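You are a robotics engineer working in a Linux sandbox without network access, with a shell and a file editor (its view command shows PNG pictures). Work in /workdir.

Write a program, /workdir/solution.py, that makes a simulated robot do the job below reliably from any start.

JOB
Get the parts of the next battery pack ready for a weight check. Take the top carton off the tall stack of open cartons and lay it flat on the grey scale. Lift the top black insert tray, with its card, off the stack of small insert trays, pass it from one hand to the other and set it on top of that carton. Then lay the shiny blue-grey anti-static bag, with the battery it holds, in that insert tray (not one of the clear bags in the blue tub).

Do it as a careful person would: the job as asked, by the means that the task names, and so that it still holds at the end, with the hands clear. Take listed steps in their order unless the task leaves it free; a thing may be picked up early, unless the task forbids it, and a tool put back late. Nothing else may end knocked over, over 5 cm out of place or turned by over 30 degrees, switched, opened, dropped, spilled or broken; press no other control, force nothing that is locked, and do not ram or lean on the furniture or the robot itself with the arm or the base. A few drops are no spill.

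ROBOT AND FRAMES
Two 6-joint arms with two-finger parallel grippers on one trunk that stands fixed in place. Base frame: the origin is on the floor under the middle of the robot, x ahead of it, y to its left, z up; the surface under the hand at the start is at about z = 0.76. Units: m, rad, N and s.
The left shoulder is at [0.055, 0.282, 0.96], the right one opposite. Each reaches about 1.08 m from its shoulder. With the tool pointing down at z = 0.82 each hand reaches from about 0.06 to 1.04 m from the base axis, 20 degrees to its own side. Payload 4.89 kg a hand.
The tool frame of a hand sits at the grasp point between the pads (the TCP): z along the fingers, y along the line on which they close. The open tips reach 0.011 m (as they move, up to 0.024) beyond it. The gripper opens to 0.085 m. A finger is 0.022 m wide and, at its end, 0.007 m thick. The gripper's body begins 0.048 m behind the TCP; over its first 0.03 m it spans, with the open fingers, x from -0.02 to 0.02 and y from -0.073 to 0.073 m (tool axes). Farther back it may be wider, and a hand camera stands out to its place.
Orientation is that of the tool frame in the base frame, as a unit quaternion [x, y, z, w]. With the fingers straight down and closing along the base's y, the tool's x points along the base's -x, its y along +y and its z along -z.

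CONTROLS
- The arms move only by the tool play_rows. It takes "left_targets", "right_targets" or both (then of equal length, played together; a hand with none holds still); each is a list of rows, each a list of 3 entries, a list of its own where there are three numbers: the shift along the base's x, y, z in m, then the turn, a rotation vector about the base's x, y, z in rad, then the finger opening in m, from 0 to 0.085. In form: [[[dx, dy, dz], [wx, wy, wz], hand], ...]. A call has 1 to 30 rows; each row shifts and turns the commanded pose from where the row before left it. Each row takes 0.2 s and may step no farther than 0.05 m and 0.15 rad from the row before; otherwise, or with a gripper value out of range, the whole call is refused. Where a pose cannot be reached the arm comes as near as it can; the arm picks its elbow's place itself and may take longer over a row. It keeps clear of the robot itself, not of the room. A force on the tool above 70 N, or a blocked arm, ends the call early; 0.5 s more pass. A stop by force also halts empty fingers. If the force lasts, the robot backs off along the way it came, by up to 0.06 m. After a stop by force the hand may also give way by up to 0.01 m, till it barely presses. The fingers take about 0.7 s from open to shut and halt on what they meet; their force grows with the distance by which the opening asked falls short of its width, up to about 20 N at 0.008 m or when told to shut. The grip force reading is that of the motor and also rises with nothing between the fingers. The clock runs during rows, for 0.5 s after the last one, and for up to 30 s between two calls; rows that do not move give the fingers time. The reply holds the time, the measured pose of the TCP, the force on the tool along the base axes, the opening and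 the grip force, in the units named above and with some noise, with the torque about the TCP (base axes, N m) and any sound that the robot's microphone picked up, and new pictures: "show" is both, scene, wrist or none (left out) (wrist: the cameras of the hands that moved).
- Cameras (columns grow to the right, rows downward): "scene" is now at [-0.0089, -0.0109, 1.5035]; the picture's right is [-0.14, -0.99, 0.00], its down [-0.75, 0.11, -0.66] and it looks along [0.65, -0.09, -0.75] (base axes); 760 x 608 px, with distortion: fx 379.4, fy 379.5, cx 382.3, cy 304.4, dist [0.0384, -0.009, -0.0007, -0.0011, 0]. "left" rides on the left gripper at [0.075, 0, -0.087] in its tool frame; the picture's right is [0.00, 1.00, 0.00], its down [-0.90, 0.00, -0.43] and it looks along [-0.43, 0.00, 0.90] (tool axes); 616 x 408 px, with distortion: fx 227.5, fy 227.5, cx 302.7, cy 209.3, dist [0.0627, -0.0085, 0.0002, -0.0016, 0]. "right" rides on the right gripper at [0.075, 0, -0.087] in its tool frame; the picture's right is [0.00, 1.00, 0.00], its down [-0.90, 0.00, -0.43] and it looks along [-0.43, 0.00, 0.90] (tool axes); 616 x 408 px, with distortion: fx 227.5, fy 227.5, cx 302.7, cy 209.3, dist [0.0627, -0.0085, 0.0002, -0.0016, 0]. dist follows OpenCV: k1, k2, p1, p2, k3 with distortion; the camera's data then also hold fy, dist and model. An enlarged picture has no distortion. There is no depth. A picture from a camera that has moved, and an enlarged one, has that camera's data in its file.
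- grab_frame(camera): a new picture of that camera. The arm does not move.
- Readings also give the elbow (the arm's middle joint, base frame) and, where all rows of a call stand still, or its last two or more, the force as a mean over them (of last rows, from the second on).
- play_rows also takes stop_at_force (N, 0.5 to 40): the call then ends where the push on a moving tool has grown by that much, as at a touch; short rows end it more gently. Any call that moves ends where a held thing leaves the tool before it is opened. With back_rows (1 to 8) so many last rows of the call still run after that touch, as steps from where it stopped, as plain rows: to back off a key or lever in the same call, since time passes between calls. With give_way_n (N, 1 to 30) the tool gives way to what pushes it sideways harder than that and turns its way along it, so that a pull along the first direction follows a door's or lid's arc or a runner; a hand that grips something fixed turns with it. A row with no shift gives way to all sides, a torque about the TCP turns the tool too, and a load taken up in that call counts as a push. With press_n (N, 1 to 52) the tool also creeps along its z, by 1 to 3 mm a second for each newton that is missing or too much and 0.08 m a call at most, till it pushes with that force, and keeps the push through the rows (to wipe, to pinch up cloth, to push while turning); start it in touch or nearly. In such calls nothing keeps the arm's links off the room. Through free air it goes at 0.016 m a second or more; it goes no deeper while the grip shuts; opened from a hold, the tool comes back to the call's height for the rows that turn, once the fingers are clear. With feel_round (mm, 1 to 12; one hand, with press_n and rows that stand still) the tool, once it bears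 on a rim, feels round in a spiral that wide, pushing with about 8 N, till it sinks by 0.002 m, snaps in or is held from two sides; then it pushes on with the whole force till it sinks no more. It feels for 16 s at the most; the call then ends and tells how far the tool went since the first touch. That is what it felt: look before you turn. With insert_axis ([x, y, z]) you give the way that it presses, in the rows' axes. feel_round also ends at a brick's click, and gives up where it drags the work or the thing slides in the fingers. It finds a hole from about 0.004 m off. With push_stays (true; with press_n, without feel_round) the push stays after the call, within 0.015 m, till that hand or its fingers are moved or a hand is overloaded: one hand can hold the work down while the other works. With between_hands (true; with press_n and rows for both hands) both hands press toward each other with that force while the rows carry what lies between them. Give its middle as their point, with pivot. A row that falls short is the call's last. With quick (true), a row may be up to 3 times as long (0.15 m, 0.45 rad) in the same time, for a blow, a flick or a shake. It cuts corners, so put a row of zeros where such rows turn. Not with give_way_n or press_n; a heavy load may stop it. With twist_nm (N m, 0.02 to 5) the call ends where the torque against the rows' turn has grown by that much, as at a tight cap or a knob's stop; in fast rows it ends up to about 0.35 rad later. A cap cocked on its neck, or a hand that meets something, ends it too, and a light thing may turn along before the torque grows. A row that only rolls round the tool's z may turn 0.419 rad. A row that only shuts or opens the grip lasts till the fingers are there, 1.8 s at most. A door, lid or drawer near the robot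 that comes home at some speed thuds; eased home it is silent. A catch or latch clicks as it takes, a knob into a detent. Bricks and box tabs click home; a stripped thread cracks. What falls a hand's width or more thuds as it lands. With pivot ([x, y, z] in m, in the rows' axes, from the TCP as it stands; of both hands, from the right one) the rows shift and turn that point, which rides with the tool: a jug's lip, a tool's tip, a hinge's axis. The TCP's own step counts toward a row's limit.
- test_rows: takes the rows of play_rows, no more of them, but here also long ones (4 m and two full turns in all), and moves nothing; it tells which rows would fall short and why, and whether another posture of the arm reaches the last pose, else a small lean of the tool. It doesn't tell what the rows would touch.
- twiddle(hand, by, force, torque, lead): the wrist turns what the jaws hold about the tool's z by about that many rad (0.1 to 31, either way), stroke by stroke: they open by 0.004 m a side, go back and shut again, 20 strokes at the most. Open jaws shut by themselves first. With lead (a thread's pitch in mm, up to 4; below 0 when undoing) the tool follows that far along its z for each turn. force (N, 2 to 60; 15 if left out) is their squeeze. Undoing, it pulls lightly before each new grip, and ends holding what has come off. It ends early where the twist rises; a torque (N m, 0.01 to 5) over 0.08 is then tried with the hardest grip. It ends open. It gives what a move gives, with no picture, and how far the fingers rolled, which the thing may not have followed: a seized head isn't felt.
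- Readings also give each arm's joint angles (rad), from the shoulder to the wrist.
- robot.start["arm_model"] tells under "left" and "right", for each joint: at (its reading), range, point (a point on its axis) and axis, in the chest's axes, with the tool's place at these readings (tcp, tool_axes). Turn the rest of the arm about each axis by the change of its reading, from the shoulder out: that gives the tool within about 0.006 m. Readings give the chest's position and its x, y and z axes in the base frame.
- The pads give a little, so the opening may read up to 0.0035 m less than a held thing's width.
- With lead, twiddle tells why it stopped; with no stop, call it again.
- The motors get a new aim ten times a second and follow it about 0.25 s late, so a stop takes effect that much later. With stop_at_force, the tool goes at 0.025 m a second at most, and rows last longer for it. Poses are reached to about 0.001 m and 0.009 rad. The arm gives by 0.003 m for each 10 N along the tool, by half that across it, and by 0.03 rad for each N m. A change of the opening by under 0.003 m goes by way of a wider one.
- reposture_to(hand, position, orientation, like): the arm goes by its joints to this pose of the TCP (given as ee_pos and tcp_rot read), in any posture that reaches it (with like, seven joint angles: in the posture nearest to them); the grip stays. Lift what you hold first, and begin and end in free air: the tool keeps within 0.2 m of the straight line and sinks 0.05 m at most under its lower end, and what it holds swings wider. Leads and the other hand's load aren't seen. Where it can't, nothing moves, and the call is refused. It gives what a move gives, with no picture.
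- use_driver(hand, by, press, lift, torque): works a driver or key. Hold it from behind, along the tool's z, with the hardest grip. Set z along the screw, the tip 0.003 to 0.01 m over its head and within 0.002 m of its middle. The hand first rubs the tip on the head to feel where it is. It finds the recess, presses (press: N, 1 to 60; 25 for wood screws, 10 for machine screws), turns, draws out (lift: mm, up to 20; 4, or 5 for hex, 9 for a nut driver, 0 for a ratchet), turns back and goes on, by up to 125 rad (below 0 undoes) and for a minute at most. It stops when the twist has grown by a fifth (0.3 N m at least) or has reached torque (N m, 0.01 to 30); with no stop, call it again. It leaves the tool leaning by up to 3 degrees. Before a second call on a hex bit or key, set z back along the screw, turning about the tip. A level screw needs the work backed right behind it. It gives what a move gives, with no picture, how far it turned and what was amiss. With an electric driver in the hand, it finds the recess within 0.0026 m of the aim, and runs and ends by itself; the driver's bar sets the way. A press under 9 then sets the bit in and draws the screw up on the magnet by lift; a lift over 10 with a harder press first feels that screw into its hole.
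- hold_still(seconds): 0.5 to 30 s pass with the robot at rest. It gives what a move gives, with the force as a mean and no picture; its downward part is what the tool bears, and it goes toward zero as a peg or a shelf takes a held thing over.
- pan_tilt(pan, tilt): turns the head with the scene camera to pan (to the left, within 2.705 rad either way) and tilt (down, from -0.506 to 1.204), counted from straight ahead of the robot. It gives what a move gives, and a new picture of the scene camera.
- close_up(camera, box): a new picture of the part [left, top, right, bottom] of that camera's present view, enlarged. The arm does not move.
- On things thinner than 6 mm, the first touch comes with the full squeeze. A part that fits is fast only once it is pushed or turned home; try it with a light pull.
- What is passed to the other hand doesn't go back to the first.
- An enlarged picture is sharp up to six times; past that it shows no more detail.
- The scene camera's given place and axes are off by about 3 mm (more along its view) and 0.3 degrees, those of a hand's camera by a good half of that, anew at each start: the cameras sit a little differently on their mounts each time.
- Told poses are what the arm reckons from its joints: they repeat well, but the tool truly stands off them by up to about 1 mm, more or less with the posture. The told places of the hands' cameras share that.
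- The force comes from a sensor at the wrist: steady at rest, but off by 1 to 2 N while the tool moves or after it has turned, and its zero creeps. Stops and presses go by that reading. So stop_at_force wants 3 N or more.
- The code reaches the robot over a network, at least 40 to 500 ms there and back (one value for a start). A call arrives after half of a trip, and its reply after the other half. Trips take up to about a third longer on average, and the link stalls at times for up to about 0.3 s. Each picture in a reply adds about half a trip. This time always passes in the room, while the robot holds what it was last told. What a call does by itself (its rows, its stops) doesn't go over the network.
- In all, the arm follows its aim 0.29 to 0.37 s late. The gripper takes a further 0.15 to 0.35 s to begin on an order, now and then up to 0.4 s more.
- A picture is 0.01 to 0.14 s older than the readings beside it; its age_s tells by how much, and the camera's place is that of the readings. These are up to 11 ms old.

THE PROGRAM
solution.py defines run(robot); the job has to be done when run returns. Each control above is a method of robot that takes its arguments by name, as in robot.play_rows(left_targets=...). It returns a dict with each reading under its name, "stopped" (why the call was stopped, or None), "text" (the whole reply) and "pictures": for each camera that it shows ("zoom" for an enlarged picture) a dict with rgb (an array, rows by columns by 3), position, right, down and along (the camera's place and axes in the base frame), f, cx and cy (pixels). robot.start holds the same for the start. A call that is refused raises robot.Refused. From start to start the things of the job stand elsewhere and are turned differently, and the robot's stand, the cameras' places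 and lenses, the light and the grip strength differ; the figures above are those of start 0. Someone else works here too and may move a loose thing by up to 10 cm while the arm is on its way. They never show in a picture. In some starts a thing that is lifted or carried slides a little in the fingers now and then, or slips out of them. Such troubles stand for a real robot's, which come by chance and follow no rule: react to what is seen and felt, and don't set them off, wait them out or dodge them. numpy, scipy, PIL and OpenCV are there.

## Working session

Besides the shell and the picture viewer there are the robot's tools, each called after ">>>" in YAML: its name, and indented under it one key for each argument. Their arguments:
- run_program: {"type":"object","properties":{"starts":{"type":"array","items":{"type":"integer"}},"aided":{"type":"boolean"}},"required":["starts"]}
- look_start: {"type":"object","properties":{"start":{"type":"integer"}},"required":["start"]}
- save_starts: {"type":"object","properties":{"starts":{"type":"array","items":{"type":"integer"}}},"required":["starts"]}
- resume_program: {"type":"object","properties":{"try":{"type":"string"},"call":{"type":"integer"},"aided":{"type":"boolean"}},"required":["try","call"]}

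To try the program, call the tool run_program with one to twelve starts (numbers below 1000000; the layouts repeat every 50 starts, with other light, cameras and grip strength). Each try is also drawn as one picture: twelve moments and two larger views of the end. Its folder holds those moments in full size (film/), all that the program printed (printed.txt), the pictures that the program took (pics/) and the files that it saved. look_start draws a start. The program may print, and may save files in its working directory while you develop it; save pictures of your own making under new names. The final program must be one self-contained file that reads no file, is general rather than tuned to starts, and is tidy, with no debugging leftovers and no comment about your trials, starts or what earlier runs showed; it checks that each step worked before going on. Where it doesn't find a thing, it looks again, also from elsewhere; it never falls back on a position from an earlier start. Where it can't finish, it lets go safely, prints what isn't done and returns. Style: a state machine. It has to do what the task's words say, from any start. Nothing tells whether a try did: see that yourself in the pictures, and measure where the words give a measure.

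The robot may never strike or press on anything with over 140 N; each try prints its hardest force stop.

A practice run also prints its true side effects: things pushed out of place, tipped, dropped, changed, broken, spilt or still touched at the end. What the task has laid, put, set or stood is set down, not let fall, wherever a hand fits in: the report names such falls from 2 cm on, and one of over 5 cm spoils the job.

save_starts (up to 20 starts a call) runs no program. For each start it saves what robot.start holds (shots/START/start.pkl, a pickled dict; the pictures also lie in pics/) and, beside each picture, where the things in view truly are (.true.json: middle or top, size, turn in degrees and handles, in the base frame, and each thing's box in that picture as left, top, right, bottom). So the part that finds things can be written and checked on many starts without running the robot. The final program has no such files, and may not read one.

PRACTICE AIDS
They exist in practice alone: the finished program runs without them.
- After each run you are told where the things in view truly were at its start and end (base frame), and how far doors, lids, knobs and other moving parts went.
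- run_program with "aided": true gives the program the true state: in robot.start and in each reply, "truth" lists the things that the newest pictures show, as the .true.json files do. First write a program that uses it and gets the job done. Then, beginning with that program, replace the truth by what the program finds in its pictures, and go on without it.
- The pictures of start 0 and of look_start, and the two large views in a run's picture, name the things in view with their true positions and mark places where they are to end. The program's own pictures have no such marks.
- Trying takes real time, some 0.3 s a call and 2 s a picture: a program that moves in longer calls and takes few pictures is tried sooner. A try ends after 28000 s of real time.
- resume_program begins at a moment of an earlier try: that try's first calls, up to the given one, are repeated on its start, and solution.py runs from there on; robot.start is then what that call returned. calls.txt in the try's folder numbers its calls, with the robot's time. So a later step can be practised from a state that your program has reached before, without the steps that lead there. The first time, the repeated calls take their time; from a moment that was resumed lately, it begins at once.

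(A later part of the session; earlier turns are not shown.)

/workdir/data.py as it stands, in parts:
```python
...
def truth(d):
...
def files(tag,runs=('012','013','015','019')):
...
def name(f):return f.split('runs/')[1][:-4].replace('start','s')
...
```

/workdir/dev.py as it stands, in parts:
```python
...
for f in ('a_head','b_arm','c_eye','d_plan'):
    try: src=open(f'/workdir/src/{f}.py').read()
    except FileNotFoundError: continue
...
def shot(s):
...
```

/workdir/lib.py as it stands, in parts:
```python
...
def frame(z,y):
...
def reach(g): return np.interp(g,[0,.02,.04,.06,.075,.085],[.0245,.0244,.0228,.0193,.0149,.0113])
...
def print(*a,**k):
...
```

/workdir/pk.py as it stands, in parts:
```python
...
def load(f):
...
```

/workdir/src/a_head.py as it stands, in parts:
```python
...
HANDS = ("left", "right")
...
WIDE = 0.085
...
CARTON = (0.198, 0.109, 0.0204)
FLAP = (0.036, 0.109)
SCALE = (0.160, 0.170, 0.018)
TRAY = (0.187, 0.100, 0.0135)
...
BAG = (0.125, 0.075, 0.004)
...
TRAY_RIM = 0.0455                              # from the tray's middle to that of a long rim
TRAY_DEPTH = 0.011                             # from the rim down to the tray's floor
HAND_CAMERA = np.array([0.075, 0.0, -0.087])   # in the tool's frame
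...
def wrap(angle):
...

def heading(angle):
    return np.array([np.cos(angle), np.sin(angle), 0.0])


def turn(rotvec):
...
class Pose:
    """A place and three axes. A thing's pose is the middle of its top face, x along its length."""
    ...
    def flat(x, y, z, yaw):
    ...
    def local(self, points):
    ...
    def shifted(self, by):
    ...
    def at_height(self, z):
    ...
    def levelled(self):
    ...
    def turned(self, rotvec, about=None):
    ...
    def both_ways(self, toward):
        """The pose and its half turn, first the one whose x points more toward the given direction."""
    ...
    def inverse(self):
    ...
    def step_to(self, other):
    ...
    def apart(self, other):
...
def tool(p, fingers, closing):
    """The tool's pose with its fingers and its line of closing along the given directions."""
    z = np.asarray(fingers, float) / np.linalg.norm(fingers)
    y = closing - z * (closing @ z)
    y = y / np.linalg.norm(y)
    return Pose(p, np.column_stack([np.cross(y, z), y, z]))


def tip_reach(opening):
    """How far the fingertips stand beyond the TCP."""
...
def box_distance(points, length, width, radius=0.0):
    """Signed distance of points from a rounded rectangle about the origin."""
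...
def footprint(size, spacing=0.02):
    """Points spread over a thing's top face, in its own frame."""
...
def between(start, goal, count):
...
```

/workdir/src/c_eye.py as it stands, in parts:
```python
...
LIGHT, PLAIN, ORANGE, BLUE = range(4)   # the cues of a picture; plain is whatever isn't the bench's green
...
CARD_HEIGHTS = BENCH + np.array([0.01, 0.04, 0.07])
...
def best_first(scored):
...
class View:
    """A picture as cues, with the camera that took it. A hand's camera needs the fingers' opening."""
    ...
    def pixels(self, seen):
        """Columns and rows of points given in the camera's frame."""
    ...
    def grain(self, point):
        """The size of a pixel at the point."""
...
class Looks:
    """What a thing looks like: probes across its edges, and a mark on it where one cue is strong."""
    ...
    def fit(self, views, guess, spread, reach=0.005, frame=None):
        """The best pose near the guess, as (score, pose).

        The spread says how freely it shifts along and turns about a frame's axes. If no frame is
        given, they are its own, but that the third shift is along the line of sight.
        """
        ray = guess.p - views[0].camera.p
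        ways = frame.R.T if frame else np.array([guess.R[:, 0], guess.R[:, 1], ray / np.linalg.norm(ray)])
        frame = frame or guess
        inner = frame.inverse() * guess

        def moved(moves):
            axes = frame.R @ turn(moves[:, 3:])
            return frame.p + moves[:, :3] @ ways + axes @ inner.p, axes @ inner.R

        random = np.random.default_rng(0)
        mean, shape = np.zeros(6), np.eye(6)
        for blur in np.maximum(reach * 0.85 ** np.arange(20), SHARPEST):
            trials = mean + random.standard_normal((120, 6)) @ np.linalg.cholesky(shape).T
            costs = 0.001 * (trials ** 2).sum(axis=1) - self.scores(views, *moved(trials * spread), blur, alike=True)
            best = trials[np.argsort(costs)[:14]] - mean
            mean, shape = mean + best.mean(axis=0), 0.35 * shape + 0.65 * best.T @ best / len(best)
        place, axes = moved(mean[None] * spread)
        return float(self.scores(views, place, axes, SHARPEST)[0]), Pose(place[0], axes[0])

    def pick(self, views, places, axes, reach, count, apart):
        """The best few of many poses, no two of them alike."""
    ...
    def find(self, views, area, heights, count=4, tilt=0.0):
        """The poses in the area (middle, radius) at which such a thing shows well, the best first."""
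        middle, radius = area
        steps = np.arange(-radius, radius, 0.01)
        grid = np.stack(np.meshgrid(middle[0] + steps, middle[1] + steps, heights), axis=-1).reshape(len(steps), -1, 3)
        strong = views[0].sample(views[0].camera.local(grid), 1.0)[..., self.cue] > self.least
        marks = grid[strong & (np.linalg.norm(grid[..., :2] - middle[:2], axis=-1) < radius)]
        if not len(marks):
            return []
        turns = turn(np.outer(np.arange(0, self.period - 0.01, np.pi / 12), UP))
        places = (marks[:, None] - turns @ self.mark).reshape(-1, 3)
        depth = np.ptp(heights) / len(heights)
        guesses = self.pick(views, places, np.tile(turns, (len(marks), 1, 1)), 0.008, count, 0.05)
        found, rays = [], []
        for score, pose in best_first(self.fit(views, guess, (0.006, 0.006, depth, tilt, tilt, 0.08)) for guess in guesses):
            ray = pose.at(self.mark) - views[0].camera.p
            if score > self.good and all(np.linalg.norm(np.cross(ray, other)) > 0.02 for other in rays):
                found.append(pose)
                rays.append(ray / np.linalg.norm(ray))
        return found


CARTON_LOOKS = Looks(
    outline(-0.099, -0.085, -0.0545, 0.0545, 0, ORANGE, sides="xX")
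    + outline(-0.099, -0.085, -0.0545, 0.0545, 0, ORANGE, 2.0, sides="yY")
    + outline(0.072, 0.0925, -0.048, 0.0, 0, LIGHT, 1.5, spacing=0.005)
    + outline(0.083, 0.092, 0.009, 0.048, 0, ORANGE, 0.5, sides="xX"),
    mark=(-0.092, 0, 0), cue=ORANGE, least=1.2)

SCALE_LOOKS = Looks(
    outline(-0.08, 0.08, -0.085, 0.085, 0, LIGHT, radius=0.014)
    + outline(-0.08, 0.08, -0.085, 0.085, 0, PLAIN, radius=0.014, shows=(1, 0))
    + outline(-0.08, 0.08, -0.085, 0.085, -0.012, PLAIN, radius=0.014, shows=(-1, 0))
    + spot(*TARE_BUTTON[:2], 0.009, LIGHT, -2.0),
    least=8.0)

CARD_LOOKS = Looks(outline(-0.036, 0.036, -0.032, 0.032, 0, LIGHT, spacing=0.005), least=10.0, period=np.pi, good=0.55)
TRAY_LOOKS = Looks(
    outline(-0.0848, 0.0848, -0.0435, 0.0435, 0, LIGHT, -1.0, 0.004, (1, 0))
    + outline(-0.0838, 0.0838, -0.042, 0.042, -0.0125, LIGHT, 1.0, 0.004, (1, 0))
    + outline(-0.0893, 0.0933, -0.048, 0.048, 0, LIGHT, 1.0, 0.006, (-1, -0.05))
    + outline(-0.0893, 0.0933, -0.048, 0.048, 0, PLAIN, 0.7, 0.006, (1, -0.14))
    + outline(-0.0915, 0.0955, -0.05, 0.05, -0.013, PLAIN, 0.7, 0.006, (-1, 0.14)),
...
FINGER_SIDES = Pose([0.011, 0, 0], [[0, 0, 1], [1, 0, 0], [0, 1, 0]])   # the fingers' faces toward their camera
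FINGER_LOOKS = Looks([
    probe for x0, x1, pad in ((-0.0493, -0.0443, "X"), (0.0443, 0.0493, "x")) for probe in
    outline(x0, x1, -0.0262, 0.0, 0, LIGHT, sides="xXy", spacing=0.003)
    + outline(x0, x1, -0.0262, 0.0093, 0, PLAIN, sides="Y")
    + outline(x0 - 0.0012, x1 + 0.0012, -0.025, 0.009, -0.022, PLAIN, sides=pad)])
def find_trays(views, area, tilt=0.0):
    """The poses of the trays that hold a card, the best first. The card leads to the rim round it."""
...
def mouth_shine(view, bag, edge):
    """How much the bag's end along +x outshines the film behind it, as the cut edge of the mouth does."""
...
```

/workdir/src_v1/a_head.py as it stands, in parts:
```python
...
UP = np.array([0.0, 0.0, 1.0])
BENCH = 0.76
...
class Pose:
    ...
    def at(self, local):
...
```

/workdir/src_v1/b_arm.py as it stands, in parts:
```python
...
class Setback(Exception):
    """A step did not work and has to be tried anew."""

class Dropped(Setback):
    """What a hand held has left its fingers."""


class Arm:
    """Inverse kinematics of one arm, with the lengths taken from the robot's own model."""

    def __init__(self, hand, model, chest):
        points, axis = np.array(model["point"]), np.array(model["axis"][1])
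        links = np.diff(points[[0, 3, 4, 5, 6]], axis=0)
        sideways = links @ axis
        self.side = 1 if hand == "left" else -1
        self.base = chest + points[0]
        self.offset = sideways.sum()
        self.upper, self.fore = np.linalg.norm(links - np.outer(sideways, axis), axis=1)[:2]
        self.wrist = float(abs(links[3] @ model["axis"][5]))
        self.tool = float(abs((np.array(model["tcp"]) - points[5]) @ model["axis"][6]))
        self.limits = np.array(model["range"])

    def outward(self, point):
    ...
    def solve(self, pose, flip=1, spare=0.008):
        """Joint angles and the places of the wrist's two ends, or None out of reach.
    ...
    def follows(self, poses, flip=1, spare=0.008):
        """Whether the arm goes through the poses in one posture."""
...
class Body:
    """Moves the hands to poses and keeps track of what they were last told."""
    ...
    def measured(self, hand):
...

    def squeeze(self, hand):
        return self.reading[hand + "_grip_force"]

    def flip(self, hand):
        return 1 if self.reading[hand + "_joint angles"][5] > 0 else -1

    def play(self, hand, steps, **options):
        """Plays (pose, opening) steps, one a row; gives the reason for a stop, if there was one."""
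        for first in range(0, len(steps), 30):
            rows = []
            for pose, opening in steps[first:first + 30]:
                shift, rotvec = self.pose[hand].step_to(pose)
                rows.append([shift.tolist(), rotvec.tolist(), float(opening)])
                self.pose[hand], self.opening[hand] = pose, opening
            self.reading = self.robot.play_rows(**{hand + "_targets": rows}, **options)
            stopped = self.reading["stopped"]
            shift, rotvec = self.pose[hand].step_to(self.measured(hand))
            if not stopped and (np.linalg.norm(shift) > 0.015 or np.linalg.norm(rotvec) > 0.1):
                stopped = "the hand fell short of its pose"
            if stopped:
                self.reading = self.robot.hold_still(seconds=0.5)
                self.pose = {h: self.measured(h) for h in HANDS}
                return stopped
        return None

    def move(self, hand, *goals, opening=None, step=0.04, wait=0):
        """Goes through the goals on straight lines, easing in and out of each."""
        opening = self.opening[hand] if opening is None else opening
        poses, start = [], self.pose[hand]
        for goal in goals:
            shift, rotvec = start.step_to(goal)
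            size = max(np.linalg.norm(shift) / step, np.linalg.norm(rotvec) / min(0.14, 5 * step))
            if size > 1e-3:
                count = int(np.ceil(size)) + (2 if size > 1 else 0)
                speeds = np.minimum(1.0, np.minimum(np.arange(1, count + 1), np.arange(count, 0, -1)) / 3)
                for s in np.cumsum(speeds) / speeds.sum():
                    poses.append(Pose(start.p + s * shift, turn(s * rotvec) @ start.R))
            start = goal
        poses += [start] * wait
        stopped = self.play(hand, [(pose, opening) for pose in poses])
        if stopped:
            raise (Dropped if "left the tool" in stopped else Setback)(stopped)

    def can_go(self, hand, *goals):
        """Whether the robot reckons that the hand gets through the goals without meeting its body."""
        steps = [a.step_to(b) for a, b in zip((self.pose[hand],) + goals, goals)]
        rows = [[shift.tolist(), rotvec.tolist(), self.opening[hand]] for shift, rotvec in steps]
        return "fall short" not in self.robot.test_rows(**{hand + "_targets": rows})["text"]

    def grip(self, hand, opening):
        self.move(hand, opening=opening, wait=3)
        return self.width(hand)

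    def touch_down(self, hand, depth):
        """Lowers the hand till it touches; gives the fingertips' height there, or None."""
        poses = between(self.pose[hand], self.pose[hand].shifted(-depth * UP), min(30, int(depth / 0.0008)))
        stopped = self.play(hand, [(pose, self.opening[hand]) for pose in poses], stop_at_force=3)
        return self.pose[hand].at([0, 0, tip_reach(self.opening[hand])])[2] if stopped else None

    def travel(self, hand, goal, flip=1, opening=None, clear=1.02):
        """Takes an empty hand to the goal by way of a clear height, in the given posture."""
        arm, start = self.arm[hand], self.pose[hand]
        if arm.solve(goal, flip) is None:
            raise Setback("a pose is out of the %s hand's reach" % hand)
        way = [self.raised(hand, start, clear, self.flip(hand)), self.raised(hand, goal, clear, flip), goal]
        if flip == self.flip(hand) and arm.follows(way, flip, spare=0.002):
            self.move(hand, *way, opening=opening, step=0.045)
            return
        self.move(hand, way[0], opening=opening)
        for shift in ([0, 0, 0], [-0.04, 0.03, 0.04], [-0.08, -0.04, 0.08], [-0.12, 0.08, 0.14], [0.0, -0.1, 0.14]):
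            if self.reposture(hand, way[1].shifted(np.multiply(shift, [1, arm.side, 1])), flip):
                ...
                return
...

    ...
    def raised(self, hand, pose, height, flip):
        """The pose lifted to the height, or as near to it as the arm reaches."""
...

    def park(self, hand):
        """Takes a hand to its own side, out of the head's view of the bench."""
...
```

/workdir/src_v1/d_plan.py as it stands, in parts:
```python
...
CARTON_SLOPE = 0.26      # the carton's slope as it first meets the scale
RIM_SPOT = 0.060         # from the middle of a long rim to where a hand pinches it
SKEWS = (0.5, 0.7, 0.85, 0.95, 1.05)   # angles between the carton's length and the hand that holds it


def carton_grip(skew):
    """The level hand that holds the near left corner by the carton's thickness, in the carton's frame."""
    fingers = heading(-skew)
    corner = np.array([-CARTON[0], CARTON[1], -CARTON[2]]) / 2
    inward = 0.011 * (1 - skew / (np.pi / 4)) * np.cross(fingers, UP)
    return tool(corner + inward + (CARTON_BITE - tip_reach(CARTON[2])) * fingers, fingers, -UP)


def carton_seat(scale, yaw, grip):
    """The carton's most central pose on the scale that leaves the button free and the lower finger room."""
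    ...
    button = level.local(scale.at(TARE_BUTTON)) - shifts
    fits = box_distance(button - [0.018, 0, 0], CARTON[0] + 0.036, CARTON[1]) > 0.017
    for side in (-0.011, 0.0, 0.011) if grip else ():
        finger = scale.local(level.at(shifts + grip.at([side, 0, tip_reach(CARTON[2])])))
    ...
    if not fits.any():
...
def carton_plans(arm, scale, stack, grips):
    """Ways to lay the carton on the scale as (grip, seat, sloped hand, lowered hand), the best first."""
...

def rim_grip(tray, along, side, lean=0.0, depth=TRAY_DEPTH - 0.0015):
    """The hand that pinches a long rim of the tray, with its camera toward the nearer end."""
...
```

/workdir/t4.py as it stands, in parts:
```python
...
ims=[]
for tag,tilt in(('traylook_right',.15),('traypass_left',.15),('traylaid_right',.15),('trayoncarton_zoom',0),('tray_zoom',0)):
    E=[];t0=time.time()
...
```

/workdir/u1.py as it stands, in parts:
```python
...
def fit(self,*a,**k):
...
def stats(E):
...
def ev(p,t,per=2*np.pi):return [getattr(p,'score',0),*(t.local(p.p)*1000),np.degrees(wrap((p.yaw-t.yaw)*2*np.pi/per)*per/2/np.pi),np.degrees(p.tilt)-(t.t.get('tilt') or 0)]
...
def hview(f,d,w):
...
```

```bash
cd /workdir && cat > u2.py <<'E'
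from u1 import *
d,T=shot(0);m=d['arm_model']['left'];P=np.array(m['point']);print((P-P[0]).round(3),np.array(m['axis']).round(2));a=Arm('left',m,np.array(d['chest position']));print(vars(a).keys(),a.offset,a.upper,a.fore,a.wrist,a.tool)
E=[]
for f in files('traypass_left'):
    d=load(f);T=truth(d)
    if 'tray' not in T or '019_start12' in f:continue
    t=T['tray'];v,_=hview(f,d,.085)
    f2=sorted(glob.glob(os.path.dirname(f)+'/*trayheld2_right.pkl'))[-1];v2,H=hview(f2,load(f2),.005)
    g=H*rim_grip(Pose([0,0,0]),RIM_SPOT+.002,-1,depth=.0105).inverse()
    if g.apart(t)>.03:continue
    zl=g.p[2]+2*(t.p[2]-g.p[2]);L=np.array([-.06,-.0455,0])
    p1=find_trays([v],(g.p,.08),.15)[0].both_ways(g.R[:,0])[0]
    s2,p2=TRAY_LOOKS.fit([v,v2],g,(.003,.001,.0015,.02,.07,.01),.004,H*Pose([0,0,.02]))
    s3,p3=TRAY_LOOKS.fit([v2],g,(.0015,0,.001,0,.07,0),.004,H*Pose([0,0,.02]))
    row=[t.t['tilt'],s2,s3]
    for p in(p1,p2,p3):q=p.at(L);row+=[1000*(g.local(q)[1]+.0455),1000*(q[2]-zl)]
    E.append(row);print(name(f)[:8],np.round(row,1))
stats(E)
E
python3 u2.py
```

```text
[[ 0.     0.     0.   ]
 [-0.005 -0.138  0.   ]
 [-0.005 -0.138  0.   ]
 [-0.049 -0.005  0.422]
 [ 0.337 -0.02   0.492]
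 [ 0.332 -0.147  0.492]
 [ 0.432 -0.151  0.392]] [[ 0.    0.   -1.  ]
 [ 0.04  1.    0.  ]
 [ 0.    0.    0.  ]
 [ 0.04  1.    0.  ]
 [-0.04 -1.    0.  ]
 [ 1.   -0.04  0.  ]
 [-0.    0.    1.  ]]
dict_keys(['side', 'base', 'offset', 'upper', 'fore', 'wrist', 'tool', 'limits']) -0.13408217999999997 0.42496116901622105 0.39199255092860497 0.09995567999999999 0.24212198000000004
012_s0/1 [ 3.   0.4  0.3 -1.5 -0.8 -2.1 -2.5  0.  -1.1]
012_s16/ [ 0.   0.5  0.3 -0.4 -1.1 -0.5 -2.5  0.  -0.2]
013_s1/1 [ 0.   0.4  0.3 -1.  -2.9 -1.5 -3.4 -0.   0.7]
013_s2/1 [ 0.   0.5  0.3 -0.4 -1.  -0.5 -2.   0.   0.7]
013_s3/1 [ 0.   0.5  0.3  1.5 -0.8  1.4 -2.5  0.   0.6]
013_s4/1 [ 2.   0.5  0.3  1.   0.2  0.8 -1.9  0.   0.7]
013_s5/1 [ 0.   0.5  0.4  0.3  0.4  0.2 -1.7 -0.   0.2]
013_s6/1 [ 2.   0.4  0.3 -0.4 -1.9 -0.7 -5.7 -0.  -0.1]
013_s7/1 [ 0.   0.4  0.3  1.5 -3.3  1.5 -5.2  0.   0.3]
015_s10/ [ 0.   0.4  0.3  0.7 -1.   0.4 -4.5 -0.  -0.9]
015_s11/ [ 0.   0.5  0.3  1.3 -2.7  1.3 -4.2  0.  -0.9]
015_s22/ [ 0.   0.5  0.3 -0.5 -2.1 -0.6 -2.5  0.  -1.2]
015_s8/1 [ 0.   0.4  0.3  0.4 -1.7  0.3 -4.9 -0.  -0.4]
019_s13/ [ 0.   0.4  0.3 -1.1 -2.2 -2.  -4.8 -0.   0.2]
019_s14/ [ 0.   0.4  0.3 -2.  -0.6 -2.  -0.8 -0.   1.1]
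019_s20/ [ 0.   0.5  0.3 -0.8 -1.9 -1.  -3.  -0.  -1.9]
019_s29/ [ 0.   0.5  0.3 -0.  -0.1 -0.2 -2.1  0.  -0.5]
019_s9/1 [ 5.   0.4  0.3 -0.7  0.8 -1.1  0.  -0.   2.9]
   n 18 mean [ 0.67  0.45  0.32 -0.1  -1.26 -0.34 -3.01 -0.    0.01] 
        sd [1.37 0.04 0.02 1.   1.14 1.12 1.54 0.01 1.05] 
       min [ 0.    0.36  0.27 -2.02 -3.29 -2.08 -5.68 -0.02 -1.94] 
       max [5.   0.5  0.36 1.52 0.81 1.54 0.02 0.02 2.9 ]
```

```bash
cd /workdir && cat > u3.py <<'E'
from u1 import *
CARTON_LOOKS.good=.2
for f in files('carton_zoom'):
    d=load(f);v=View(d['pic']);t=truth(d)['carton'];t0=time.time()
    r=CARTON_LOOKS.find([v],(t.p,.25),BENCH+np.arange(.12,.33,.03),10)
    print(name(f)[:8],np.round(ev(r[0],t),2),' '.join(map(show,r[1:2])),'%.0fs'%(time.time()-t0))
E=[]
for f in files('scale_zoom'):
    d=load(f);v=View(d['pic']);t=truth(d)['scale']
    r=best_first(SCALE_LOOKS.fit([v],t.turned(k*np.pi/2*UP),(.006,.006,0,0,0,.06)) for k in range(4));E.append(ev(r[0][1],t)+[r[0][0]-r[1][0]])
stats(E)
E
python3 u3.py
```

```text
012_s0/0 [ 0.67 -4.8  -2.47  2.44 -0.33  0.  ] 0.35 (0.691 0.316 0.877 10 t0) 0s
012_s16/ [  0.53 -57.99 -20.41  45.62   0.41   0.  ] 0.32 (0.665 0.250 1.039 0 t0) 0s
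013_s1/0 [ 0.71 -4.73  5.26  2.13  0.36  0.  ] 0.28 (0.941 0.448 0.846 178 t0) 0s
013_s2/0 [ 0.67  1.9  -0.2   0.06  0.51  0.  ] 0.38 (0.713 0.264 0.857 -179 t0) 0s
013_s3/0 [0.69 0.94 0.2  6.36 0.07 0.  ] 0.36 (0.711 0.273 0.870 6 t0) 0s
013_s4/0 [ 0.68  0.1   0.02 -1.98  0.73  0.  ] 0.24 (0.473 0.259 0.937 165 t0) 0s
013_s5/0 [ 0.69 -4.76  2.34  4.81  0.13  0.  ] 0.40 (0.780 0.305 0.809 1 t0) 0s
013_s6/0 [  0.51 -59.33 -14.64  50.94  -0.02   0.  ] 0.30 (0.625 0.278 0.799 167 t0) 0s
013_s7/0 [  0.52 -57.14 -14.47  43.43   0.31   0.  ] 0.40 (0.733 0.287 0.841 5 t0) 0s
013_s8/0 [ 0.7  -4.67  2.39  2.86 -0.01  0.  ] 0.36 (0.663 0.311 0.899 11 t0) 0s
015_s10/ [ 0.72 -3.47  1.07  7.89  0.13  0.  ] 0.37 (0.771 0.284 0.869 1 t0) 0s
015_s11/ [ 0.71 -0.87 -1.99  6.54 -0.02  0.  ] 0.34 (0.728 0.277 0.855 5 t0) 0s
015_s20/ [ 0.69 -3.81 -4.84 15.23 -0.65  0.  ] 0.35 (0.774 0.333 0.875 3 t0) 0s
015_s22/ [ 0.68 -0.75 12.31 -5.48 -1.47  0.  ] 0.39 (0.778 0.351 0.849 3 t0) 0s
015_s8/0 [ 0.69 -4.59  2.34  2.86  0.08  0.  ] 0.36 (0.669 0.313 0.894 10 t0) 0s
019_s12/ [  0.5  -50.49 -30.15  41.45  -0.52   0.  ] 0.27 (0.599 0.356 0.822 167 t0) 0s
019_s13/ [ 0.7   2.47  2.28 -0.04  0.13  0.  ] 0.25 (0.578 0.352 0.843 167 t0) 0s
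019_s14/ [ 0.68  4.35 -4.03  1.1  -0.33  0.  ] 0.25 (0.827 0.309 0.954 175 t0) 0s
019_s20/ [ 0.69 -3.82 -4.88 15.25 -0.65  0.  ] 0.35 (0.774 0.333 0.874 3 t0) 0s
019_s29/ [ 0.73 -2.11  0.31  6.81  0.08  0.  ] 0.38 (0.709 0.274 0.870 5 t0) 0s
019_s9/0 [ 0.69  2.22 -2.42  6.36  0.14  0.  ] 0.24 (0.488 0.221 0.932 165 t0) 0s
   n 21 mean [ 0.65 -1.67 -1.91  0.   -0.04  0.    0.06] 
        sd [0.04 3.06 3.93 0.   0.51 0.   0.01] 
       min [  0.53  -7.62 -10.51   0.    -0.98   0.     0.04] 
       max [0.7  2.76 5.86 0.   0.62 0.   0.07]
```

```bash
cd /workdir && cat > ed.py <<'E'
def sub(f,a,b):
    f='/workdir/src/'+f+'.py';s=open(f).read();assert s.count(a)==1,(f,a,s.count(a));open(f,'w').write(s.replace(a,b))
def cut(f,a,b,new):
    f='/workdir/src/'+f+'.py';s=open(f).read();assert s.count(a)==1,(f,a,s.count(a));i=s.index(a);j=s.index(b,i+1) if b else len(s);open(f,'w').write(s[:i]+new+s[j:])
E
python3 - <<'E'
from ed import *
cut('c_eye','''        depth = np.ptp(heights) / len(heights)''','''

CARTON_LOOKS''','''        eye, depth = views[0].camera.p, np.ptp(heights) / len(heights)
        fits = []
        for guess in self.pick(views, places, np.tile(turns, (len(marks), 1, 1)), 0.008, count, 0.05):
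            for farther in {-2 * depth, 0.0, 2 * depth}:
                start = guess.shifted(farther * unit(guess.at(self.mark) - eye))
                fits.append(self.fit(views, start, (0.006, 0.006, depth, tilt, tilt, 0.08)))
        found, rays = [], []
        for score, pose in best_first(fits):
            ray = pose.at(self.mark) - eye
            if score > self.good and all(np.linalg.norm(np.cross(ray, other)) > 0.02 for other in rays):
                found.append(pose)
                rays.append(unit(ray))
        return found
''')
sub('c_eye','''        ray = guess.p - views[0].camera.p
        ways = frame.R.T if frame else np.array([guess.R[:, 0], guess.R[:, 1], ray / np.linalg.norm(ray)])''','''        ways = frame.R.T if frame else np.array([guess.R[:, 0], guess.R[:, 1], unit(guess.p - views[0].camera.p)])''')
sub('a_head','''def heading(angle):''','''def unit(vector):
    return np.asarray(vector, float) / np.linalg.norm(vector)


def heading(angle):''')
sub('a_head','''    z = np.asarray(fingers, float) / np.linalg.norm(fingers)
    y = closing - z * (closing @ z)
    y = y / np.linalg.norm(y)
''','''    z = unit(fingers)
    y = unit(closing - z * (closing @ z))
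''')
E
python3 u3.py | cut -c1-60; python3 u1.py | cut -c1-200 | sed 's/|.*|/|/'
```

```text
012_s0/0 [ 0.67 -4.63 -2.39  2.32 -0.33  0.  ] 0.40 (0.690 0
012_s16/ [ 0.71 -0.03 -0.66 -1.23  0.18  0.  ] 0.32 (0.665 0
013_s1/0 [ 0.71 -4.48  5.36  1.96  0.37  0.  ] 0.28 (0.942 0
013_s2/0 [ 0.67  1.9  -0.2   0.06  0.51  0.  ] 0.38 (0.713 0
013_s3/0 [0.69 0.94 0.2  6.36 0.07 0.  ] 0.37 (0.699 0.269 0
013_s4/0 [ 0.68  0.1   0.02 -1.98  0.73  0.  ] 0.26 (0.948 0
013_s5/0 [ 0.69 -4.61  2.38  4.69  0.14  0.  ] 0.40 (0.784 0
013_s6/0 [ 0.66 -0.16 -0.09  3.61  0.66  0.  ] 0.32 (0.664 0
013_s7/0 [ 0.67 -1.9   8.02 -1.23 -1.58  0.  ] 0.40 (0.733 0
013_s8/0 [ 0.7  -4.56  2.44  2.77 -0.02  0.  ] 0.44 (0.708 0
015_s10/ [ 0.72 -3.47  1.07  7.89  0.13  0.  ] 0.37 (0.771 0
015_s11/ [ 0.71 -0.55 -1.91  6.31 -0.01  0.  ] 0.34 (0.728 0
015_s20/ [ 0.69 -3.81 -4.84 15.23 -0.65  0.  ] 0.35 (0.774 0
015_s22/ [ 0.68 -0.75 12.31 -5.48 -1.47  0.  ] 0.40 (0.776 0
015_s8/0 [ 0.69 -4.28  2.45  2.65  0.08  0.  ] 0.36 (0.669 0
019_s12/ [ 0.69  6.77 -4.67 -4.71 -0.54  0.  ] 0.27 (0.600 0
019_s13/ [ 0.7   2.7   2.38 -0.2   0.13  0.  ] 0.25 (0.582 0
019_s14/ [ 0.68  4.35 -4.03  1.1  -0.33  0.  ] 0.25 (0.827 0
019_s20/ [ 0.69 -3.89 -4.92 15.3  -0.65  0.  ] 0.35 (0.773 0
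019_s29/ [ 0.73 -1.87  0.39  6.64  0.08  0.  ] 0.41 (0.691 0
019_s9/0 [ 0.69  2.53 -2.44  6.15  0.19  0.  ] 0.25 (0.923 0
   n 21 mean [ 0.65 -1.67 -1.91  0.   -0.04  0.    0.06] 
        sd [0.04 3.06 3.93 0.   0.51 0.   0.01] 
       min [  0.53  -7.62 -10.51   0.    -0.98   0.     0.04
       max [0.7  2.76 5.86 0.   0.62 0.   0.07]
012_s0/0 0.63 (0.757 -0.694 0.837 -10 t0) 0.60 (0.757 0.301 0.966 0 t0) 0.39 (0.621 -0.658 1.073 -123 t0) | 0.84@0.54,0.787 0.81@0.86,0.826 0.79@0.72,0.796 3s
012_s16/ 0.61 (0.760 0.254 0.963 0 t0) 0.38 (0.748 -0.812 0.976 -131 t0) 0.36 (0.476 -0.440 1.117 2 t0) | 0.85@0.55,0.782 0.83@0.87,0.813 0.81@0.74,0.782 3s
013_s1/0 0.64 (0.761 -0.686 0.841 -10 t0) 0.61 (0.757 0.309 0.965 0 t0) 0.41 (0.634 -0.662 1.069 -121 t0) | 0.85@0.55,0.782 0.82@0.88,0.812 0.81@0.74,0.786 3s
013_s2/0 0.63 (0.765 -0.795 0.826 -10 t0) 0.62 (0.757 0.205 0.968 -1 t0) 0.35 (0.585 -0.594 0.995 52 t0) | 0.85@0.55,0.776 0.83@0.87,0.815 0.81@0.74,0.782 3s
013_s3/0 0.61 (0.761 -0.731 0.844 -10 t0) 0.56 (0.764 0.255 0.969 -1 t0) 0.42 (0.737 -0.790 0.996 -129 t0) | 0.84@0.55,0.784 0.81@0.88,0.821 0.80@0.74,0.789 3s
013_s4/0 0.58 (0.758 -0.733 0.837 -11 t0) 0.52 (0.767 0.260 0.958 -1 t0) 0.44 (0.728 -0.786 0.991 -132 t0) | 0.83@0.54,0.783 0.81@0.86,0.824 0.79@0.73,0.792 3s
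013_s5/0 0.63 (0.762 -0.737 0.838 -10 t0) 0.58 (0.760 0.257 0.966 0 t0) 0.43 (0.716 -0.773 1.008 -132 t0) | 0.85@0.55,0.776 0.82@0.88,0.812 0.81@0.74,0.786 3s
013_s6/0 0.58 (0.759 -0.787 0.840 -10 t0) 0.54 (0.757 0.206 0.970 -1 t0) 0.35 (0.596 -0.602 0.993 52 t0) | 0.84@0.55,0.784 0.80@0.87,0.822 0.79@0.72,0.800 3s
013_s7/0 0.60 (0.763 -0.733 0.831 -10 t0) 0.54 (0.756 0.258 0.965 0 t0) 0.44 (0.727 -0.780 0.991 -134 t0) | 0.84@0.55,0.779 0.82@0.87,0.813 0.80@0.73,0.785 3s
013_s8/0 0.62 (0.757 -0.690 0.835 -10 t0) 0.60 (0.751 0.304 0.970 0 t0) 0.37 (0.619 -0.654 1.074 -121 t0) | 0.84@0.54,0.785 0.81@0.85,0.830 0.79@0.73,0.789 2s
015_s10/ 0.62 (0.810 -0.738 0.837 -10 t0) 0.60 (0.809 0.256 0.971 0 t0) 0.44 (0.617 -0.657 1.084 -141 t0) | 0.85@0.60,0.777 0.82@0.91,0.827 0.81@0.79,0.785 2s
015_s11/ 0.57 (0.757 0.252 0.973 -1 t0) 0.38 (0.732 -0.794 0.994 -127 t0) 0.35 (0.690 0.275 1.025 5 t0) | 0.84@0.54,0.785 0.81@0.87,0.821 0.79@0.72,0.801 3s
015_s20/ 0.57 (0.809 -0.686 0.842 -11 t0) 0.55 (0.815 0.301 0.974 0 t0) 0.43 (0.770 -0.744 0.988 -132 t0) | 0.81@0.60,0.785 0.80@0.90,0.843 0.78@0.77,0.812 3s
015_s22/ 0.60 (0.813 -0.685 0.823 -9 t0) 0.57 (0.817 0.317 0.954 -1 t0) 0.42 (0.755 -0.725 0.990 -137 t0) | 0.84@0.60,0.766 0.81@0.91,0.811 0.79@0.78,0.780 3s
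015_s8/0 0.62 (0.760 -0.692 0.833 -9 t0) 0.60 (0.755 0.306 0.968 0 t0) 0.38 (0.619 -0.654 1.074 -121 t0) | 0.84@0.54,0.784 0.81@0.86,0.821 0.79@0.73,0.788 2s
019_s12/ 0.66 (0.765 -0.706 0.827 -10 t0) 0.62 (0.767 0.299 0.960 -1 t0) 0.37 (0.629 -0.670 1.064 -122 t0) | 0.86@0.55,0.775 0.83@0.87,0.813 0.81@0.74,0.779 3s
019_s13/ 0.56 (0.760 -0.685 0.837 -10 t0) 0.53 (0.770 0.309 0.958 0 t0) 0.42 (0.632 -0.659 1.067 -124 t0) | 0.83@0.54,0.790 0.79@0.86,0.825 0.79@0.71,0.810 3s
019_s14/ 0.59 (0.807 -0.737 0.839 -11 t0) 0.54 (0.819 0.251 0.963 0 t0) 0.38 (0.618 -0.661 1.091 -129 t0) | 0.83@0.58,0.801 0.80@0.90,0.835 0.78@0.76,0.810 3s
019_s20/ 0.57 (0.809 -0.685 0.843 -11 t0) 0.55 (0.814 0.300 0.975 0 t0) 0.44 (0.770 -0.745 0.987 -133 t0) | 0.81@0.60,0.784 0.79@0.90,0.843 0.78@0.77,0.813 3s
019_s29/ 0.58 (0.756 0.254 0.973 -1 t0) 0.39 (0.683 0.270 1.029 7 t0) 0.37 (0.570 -0.589 0.982 1 t0) | 0.83@0.54,0.795 0.80@0.85,0.836 0.79@0.73,0.796 2s
019_s9/0 0.57 (0.760 -0.782 0.841 -11 t0) 0.55 (0.763 0.202 0.970 0 t0) 0.34 (0.600 -0.604 0.988 53 t0) | 0.83@0.55,0.786 0.80@0.88,0.820 0.79@0.72,0.807 3s
cartonlook_left
   n 18 mean [ 0.58  0.29  0.51  0.84 -0.28  0.    0.23] 
        sd [0.05 0.54 0.55 1.07 0.19 0.   0.11] 
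       min [ 0.45 -0.64 -0.52 -0.84 -0.65  0.    0.  ] 
       max [0.65 1.14 1.86 3.26 0.07 0.   0.37]
cartonlaid_left
   n 17 mean [ 0.63  0.27 -0.58  0.46 -0.08 -0.06  0.24] 
        sd [0.03 0.58 0.81 0.86 0.26 0.24 0.07] 
       min [ 0.58 -0.86 -2.27 -1.35 -0.45 -1.    0.  ] 
       max [0.69 1.35 0.74 1.76 0.4  0.   0.32]
   n 10 mean [ 0.51 -0.37 -0.41  0.   -0.1   0.    0.  ] 
        sd [0.06 1.69 0.9  0.   0.31 0.   0.  ] 
       min [ 0.42 -3.84 -2.55  0.   -0.59  0.    0.  ] 
       max [0.59 1.93 0.83 0.   0.3  0.   0.  ]
```

```bash
cd /workdir && python3 - <<'E'
from ed import *
# ---------------- arms
cut('b_arm','class Dropped','class Arm:','')
sub('b_arm','''        self.base = chest + points[0]
''','''        self.homeward = np.array([-0.6, 0.8 * self.side, 0.0])
        self.base = chest + points[0]
''')
cut('b_arm','''    def squeeze(self, hand):''','''    def flip(''','')
sub('b_arm','''    def play(self, hand, steps''','''    def rest(self):
        self.reading = self.robot.hold_still(seconds=0.5)

    def play(self, hand, steps''')
sub('b_arm','''                self.reading = self.robot.hold_still(seconds=0.5)
                self.pose = {h''','''                self.rest()
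                self.pose = {h''')
sub('b_arm','''        self.reading = self.robot.hold_still(seconds=0.5)
        self.pose[hand] = self''','''        self.rest()
        self.pose[hand] = self''')
sub('b_arm','''    def move(self, hand, *goals, opening=None, step=0.04, wait=0):
        """Goes through the goals on straight lines, easing in and out of each."""
        opening = self.opening[hand] if opening is None else opening
''','''    def sweep(self, hand, poses, opening=None):
        """Goes through the poses, one a row."""
        opening = self.opening[hand] if opening is None else opening
        stopped = self.play(hand, [(pose, opening) for pose in poses])
        if stopped:
            raise Setback(stopped)

    def move(self, hand, *goals, opening=None, step=0.04, wait=0):
        """Goes through the goals on straight lines, easing in and out of each."""
''')
cut('b_arm','''        poses += [start] * wait''','''    def can_go''','''        self.sweep(hand, poses + [start] * wait, opening)

''')
cut('b_arm','''    def grip(self''','''    def travel''','''    def grip(self, hand, opening):
        """Opens or shuts the fingers; gives their width once they are at rest."""
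        for _ in range(4):
            before = self.width(hand)
            self.play(hand, [(self.pose[hand], opening)] * 3)
            if min(abs(self.width(hand) - before), abs(self.width(hand) - opening)) < 0.0006:
                break
        return self.width(hand)

    def feel(self, hand, goal):
        """Creeps to the goal, or till the hand touches something; tells whether it did."""
        count = int(np.clip(np.linalg.norm(goal.p - self.pose[hand].p) / 0.0012, 4, 30))
        steps = [(pose, self.opening[hand]) for pose in between(self.pose[hand], goal, count)]
        return self.play(hand, steps, stop_at_force=3) is not None

    def let_go(self, hand):
        """Opens the fingers a little and draws them back."""
        self.grip(hand, min(WIDE, self.width(hand) + 0.016))
        self.move(hand, self.pose[hand] * Pose([0, 0, -0.045]), step=0.012)

''')
sub('b_arm','clear=1.02','clear=0.97')
cut('b_arm','''    def park(self''',None,'''    def parked(self, hand):
        return np.linalg.norm(self.pose[hand].p - self.arm[hand].parking.p) < 0.02

    def park(self, hand):
        """Takes a hand up on its own side, out of the head's view of the bench."""
        arm = self.arm[hand]
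        if self.flip(hand) < 0:
            self.move(hand, self.raised(hand, self.pose[hand], 0.91, -1), arm.in_front)
        if not self.parked(hand):
            self.travel(hand, arm.parking, opening=WIDE)


''')
sub('b_arm','''        self.base = chest + points[0]
''','''        self.parking = tool([0.5, 0.42 * self.side, 1.47], [1, 0.25 * self.side, -0.6],
                            heading(np.pi / 2 + 0.25 * self.side))
        self.in_front = tool([0.48, 0.15 * self.side, 1.1], [0.6, -0.4 * self.side, -0.6], -self.side * UP)
        self.base = chest + points[0]
''')

# ---------------- eyes
open('src/c_eye.py','a').write('''
class Eyes:
    """Takes the pictures. A hand's camera is trued on its own fingers whenever they are wide open."""

    def __init__(self, body):
        self.body, self.robot = body, body.robot
        self.mounts = {hand: (0.3, np.zeros(3)) for hand in HANDS}   # the best sighting's score and shift
        self.latest = None

    def head(self, pan=-0.1, tilt=0.85):
        self.latest = "scene", View(self.robot.pan_tilt(pan=pan, tilt=tilt)["pictures"]["scene"])
        return self.latest[1]

    def hand(self, hand):
        self.body.rest()
        pose, width = self.body.measured(hand), self.body.width(hand)
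        picture = self.robot.grab_frame(camera=hand)["pictures"][hand]
        if width > WIDE - 0.001:
            fingers = pose * FINGER_SIDES
            score, seen = FINGER_LOOKS.fit([View(picture)], fingers, (0.002, 0.002, 0.003, 0, 0, 0), 0.002)
            if score > self.mounts[hand][0]:
                self.mounts[hand] = score, (fingers.p - seen.p) @ pose.R
        view = View(picture, width)
        view.camera = view.camera.shifted(pose.R @ self.mounts[hand][1])
        self.latest = hand, view
        return view

    def closer(self, point):
        """The part of the latest view round the point, enlarged."""
        camera, view = self.latest
        half = np.array([0.22, 0.18]) / view.grain(point)
        size = np.array(view.hidden.shape[::-1])
        middle = np.clip(view.pixels(view.camera.local(point)), 0, size)
        box = np.clip([middle - half, middle + half], 0, size).astype(int)
        return View(self.robot.close_up(camera=camera, box=box.ravel().tolist())["pictures"]["zoom"])

    def head_on(self, point):
        self.head()
        return self.closer(point)


''')
sub('c_eye','mark=(-0.092, 0, 0), cue=ORANGE, least=1.2)','mark=(-0.092, 0, 0), cue=ORANGE, least=1.2, good=0.38)')
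sub('c_eye','    least=8.0)','    least=8.0, good=0.27)')

# ---------------- planning
sub('d_plan','''RIM_SPOT = 0.060         # from the middle of a long rim to where a hand pinches it
SKEWS = (0.5, 0.7, 0.85, 0.95, 1.05)   # angles between the carton's length and the hand that holds it
''','''SKEWS = (0.5, 0.7, 0.85, 0.95, 1.05)   # angles between the carton's length and the hand that holds it
OFF_THE_STACK = (-0.07, -0.17, 0.02)   # the carton's first move, in its own frame
RIM_SPOT = 0.060         # from the middle of a long rim to where a hand pinches it
RIM_OPENING = 0.021      # of the fingers that go down on both sides of the rim
MOUTH_SPOT = 0.0062      # from the bag's cut edge to where a hand pinches it
MOUTH_OPENING = 0.05     # of the fingers that gather the film there
HANGING_BAG = (0.09, 0.09, 0.088)      # the room that the bag takes under the fingertips
CARRY_GAP = 0.022        # the room kept under a carried thing
''')
sub('d_plan','''def carton_seat(''','''def carton_view(carton):
    """The left hand's pose for a look at the corner that it is to take."""
    return (carton * carton_grip(0)).turned(0.5 * carton.R[:, 1]).shifted(carton.R @ [-0.06, 0, 0.10])


def carton_seat(''')
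sub('d_plan','''    fits = box_distance(button - [0.018, 0, 0], CARTON[0] + 0.036, CARTON[1]) > 0.017
    for side in (-0.011, 0.0, 0.011) if grip else ():''','''    fits = box_distance(button - [FLAP[0] / 2, 0, 0], CARTON[0] + FLAP[0], CARTON[1]) > 0.017
    for side in (-0.011, 0.0, 0.011):''')
cut('d_plan','def rim_grip(',None,'''def floor_under(points, things, margin=0.0):
    """The height of the highest of the things, given as (pose, size), under or near the points."""
    return max([BENCH] + [pose.p[2] for pose, size in things
                          if box_distance(pose.local(points), *size[:2]).min() < margin])


def low_way(poses, size, things):
    """A carried thing's way through the level poses in short steps, each just clear of what lies beneath."""
    way = poses[:1]
    for start, goal in zip(poses, poses[1:]):
        way += between(start, goal, 1 + int(max(start.apart(goal) / 0.018, abs(wrap(goal.yaw - start.yaw)) / 0.09)))
    heights = np.array([floor_under(pose.at(footprint(size)), things, 0.03) for pose in way]) + size[2] + CARRY_GAP
    heights[0] = max(heights[0], way[0].p[2])
    steps = np.arange(len(way))
    return [pose.at_height((heights - 0.012 * np.abs(steps - i)).max()) for i, pose in enumerate(way)]


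def rim_grip(side):
    """The hand that pinches a long rim near the tray's +x end, with its camera outward, in the tray's frame."""
    return tool([RIM_SPOT, side * TRAY_RIM, tip_reach(0.0) + 0.0015 - TRAY_DEPTH], -UP, heading(-np.pi / 2))


def rim_pinches(arm, trays, goals, things):
    """The pinches (hand, grip) with room for the fingers from which the tray gets to one of the goals.

    They come in the order of the tray's given poses, the nearer rim first.
    """
    pinches = []
    for upright in (False, True):
        for tray in trays:
            near = -np.copysign(1, tray.R[:, 1] @ arm.outward(tray.p))
            for side in (near, -near):
                grip = rim_grip(side)
                tips = tray.at(grip.at([0, 0, tip_reach(0.0)]))
                hand = (tray * grip).turned(upright * tray.step_to(tray.levelled())[1], tips)
                outer_finger = tray.at(footprint((0.022, 0.008)) + [RIM_SPOT, side * (TRAY_RIM + 0.014), 0])
                if floor_under(outer_finger, things, 0.003) < max(tips[2], BENCH + 0.001) and any(
                        arm.follows([hand, hand.shifted(0.04 * UP), goal * grip]) for goal in goals):
                    pinches.append((hand, grip))
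    return pinches


def meeting_way(arms, stack, carton, things):
    """The tray's poses in front of its stack and where the hands meet: over free bench, or else over the carton."""
    def between_hands(x, y, floor):
        out = sum(arm.outward(np.array([x, y, floor])) for arm in arms)
        return Pose.flat(x, y, floor + CARRY_GAP + TRAY[2], np.arctan2(out[1], out[0]) - np.pi / 2)

    x, y = stack.p[0] - 0.28, stack.p[1]
    shifts = [(back, left) for back in (0.0, 0.05, 0.1, 0.15) for left in (-0.05, 0.0, 0.05, 0.1)]
    for back, left in sorted(shifts, key=np.linalg.norm):
        place = between_hands(x - back, y + left, BENCH)
        if floor_under(place.at(footprint(TRAY)), things, 0.035) == BENCH:
            return place, place
    return between_hands(max(x, carton.p[0]), y, BENCH), between_hands(*carton.p)


def tray_seats(carton, toward):
    return carton.shifted(TRAY[2] * UP).both_ways(toward)


def mouth_seats(tray, toward):
    """Where the fingertips let go of the bag's mouth so that the bag lies in the middle of the tray."""
    return [way * Pose([BAG[0] / 2 - 0.01, 0, 0.004 - TRAY_DEPTH]) for way in tray.both_ways(toward)]


def mouth_grip(arm, mouth, tray):
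    """The hand that pinches the bag's mouth and can bring it to the tray, in the mouth's frame; or None."""
    for side in (-1, 1):
        grip = tool(tip_reach(0.0) * UP, -UP, heading(side * np.pi / 2))
        for seat in mouth_seats(tray, mouth.R[:, 0]):
            if arm.follows([pose * grip for pose in (mouth, peeled(mouth)[-1], peeled(seat)[-1], seat)]):
                return grip
    return None


def peeled(mouth):
    """The mouth's poses on an arc that stands the bag up without dragging it, till it hangs free."""
    return [mouth * Pose([-back, 0, up]) for back, up in ((0.0075, 0.04), (0.025, 0.07), (0.025, HANGING_BAG[2] + CARRY_GAP))]


def view_from_above(arm, thing, height=0.2):
    """A pose that puts the hand's camera over a thing; None out of reach.

    Far out the hand leans back, which keeps its wrist from under the shelf.
    """
    out = arm.outward(thing.p)
    for lean in np.arange(np.interp(thing.p[0], [0.72, 0.85], [0.0, 0.2]), 0.61, 0.1):
        for way in thing.levelled().both_ways(arm.homeward):
            R = turn(lean * np.cross(out, UP)) @ tool(way.p, -UP, -way.R[:, 1]).R
            pose = Pose(way.at([0.05, 0, height]) - 0.8 * height * lean * out - R @ HAND_CAMERA, R)
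            if arm.solve(pose, spare=0.015) is not None:
                return pose
    return None


''')
E
cat > src/e_job.py <<'E'
# ------------------------------------------------------------- state machine

BENCH_AREA = (np.array([0.55, 0.0, BENCH]), 0.8)
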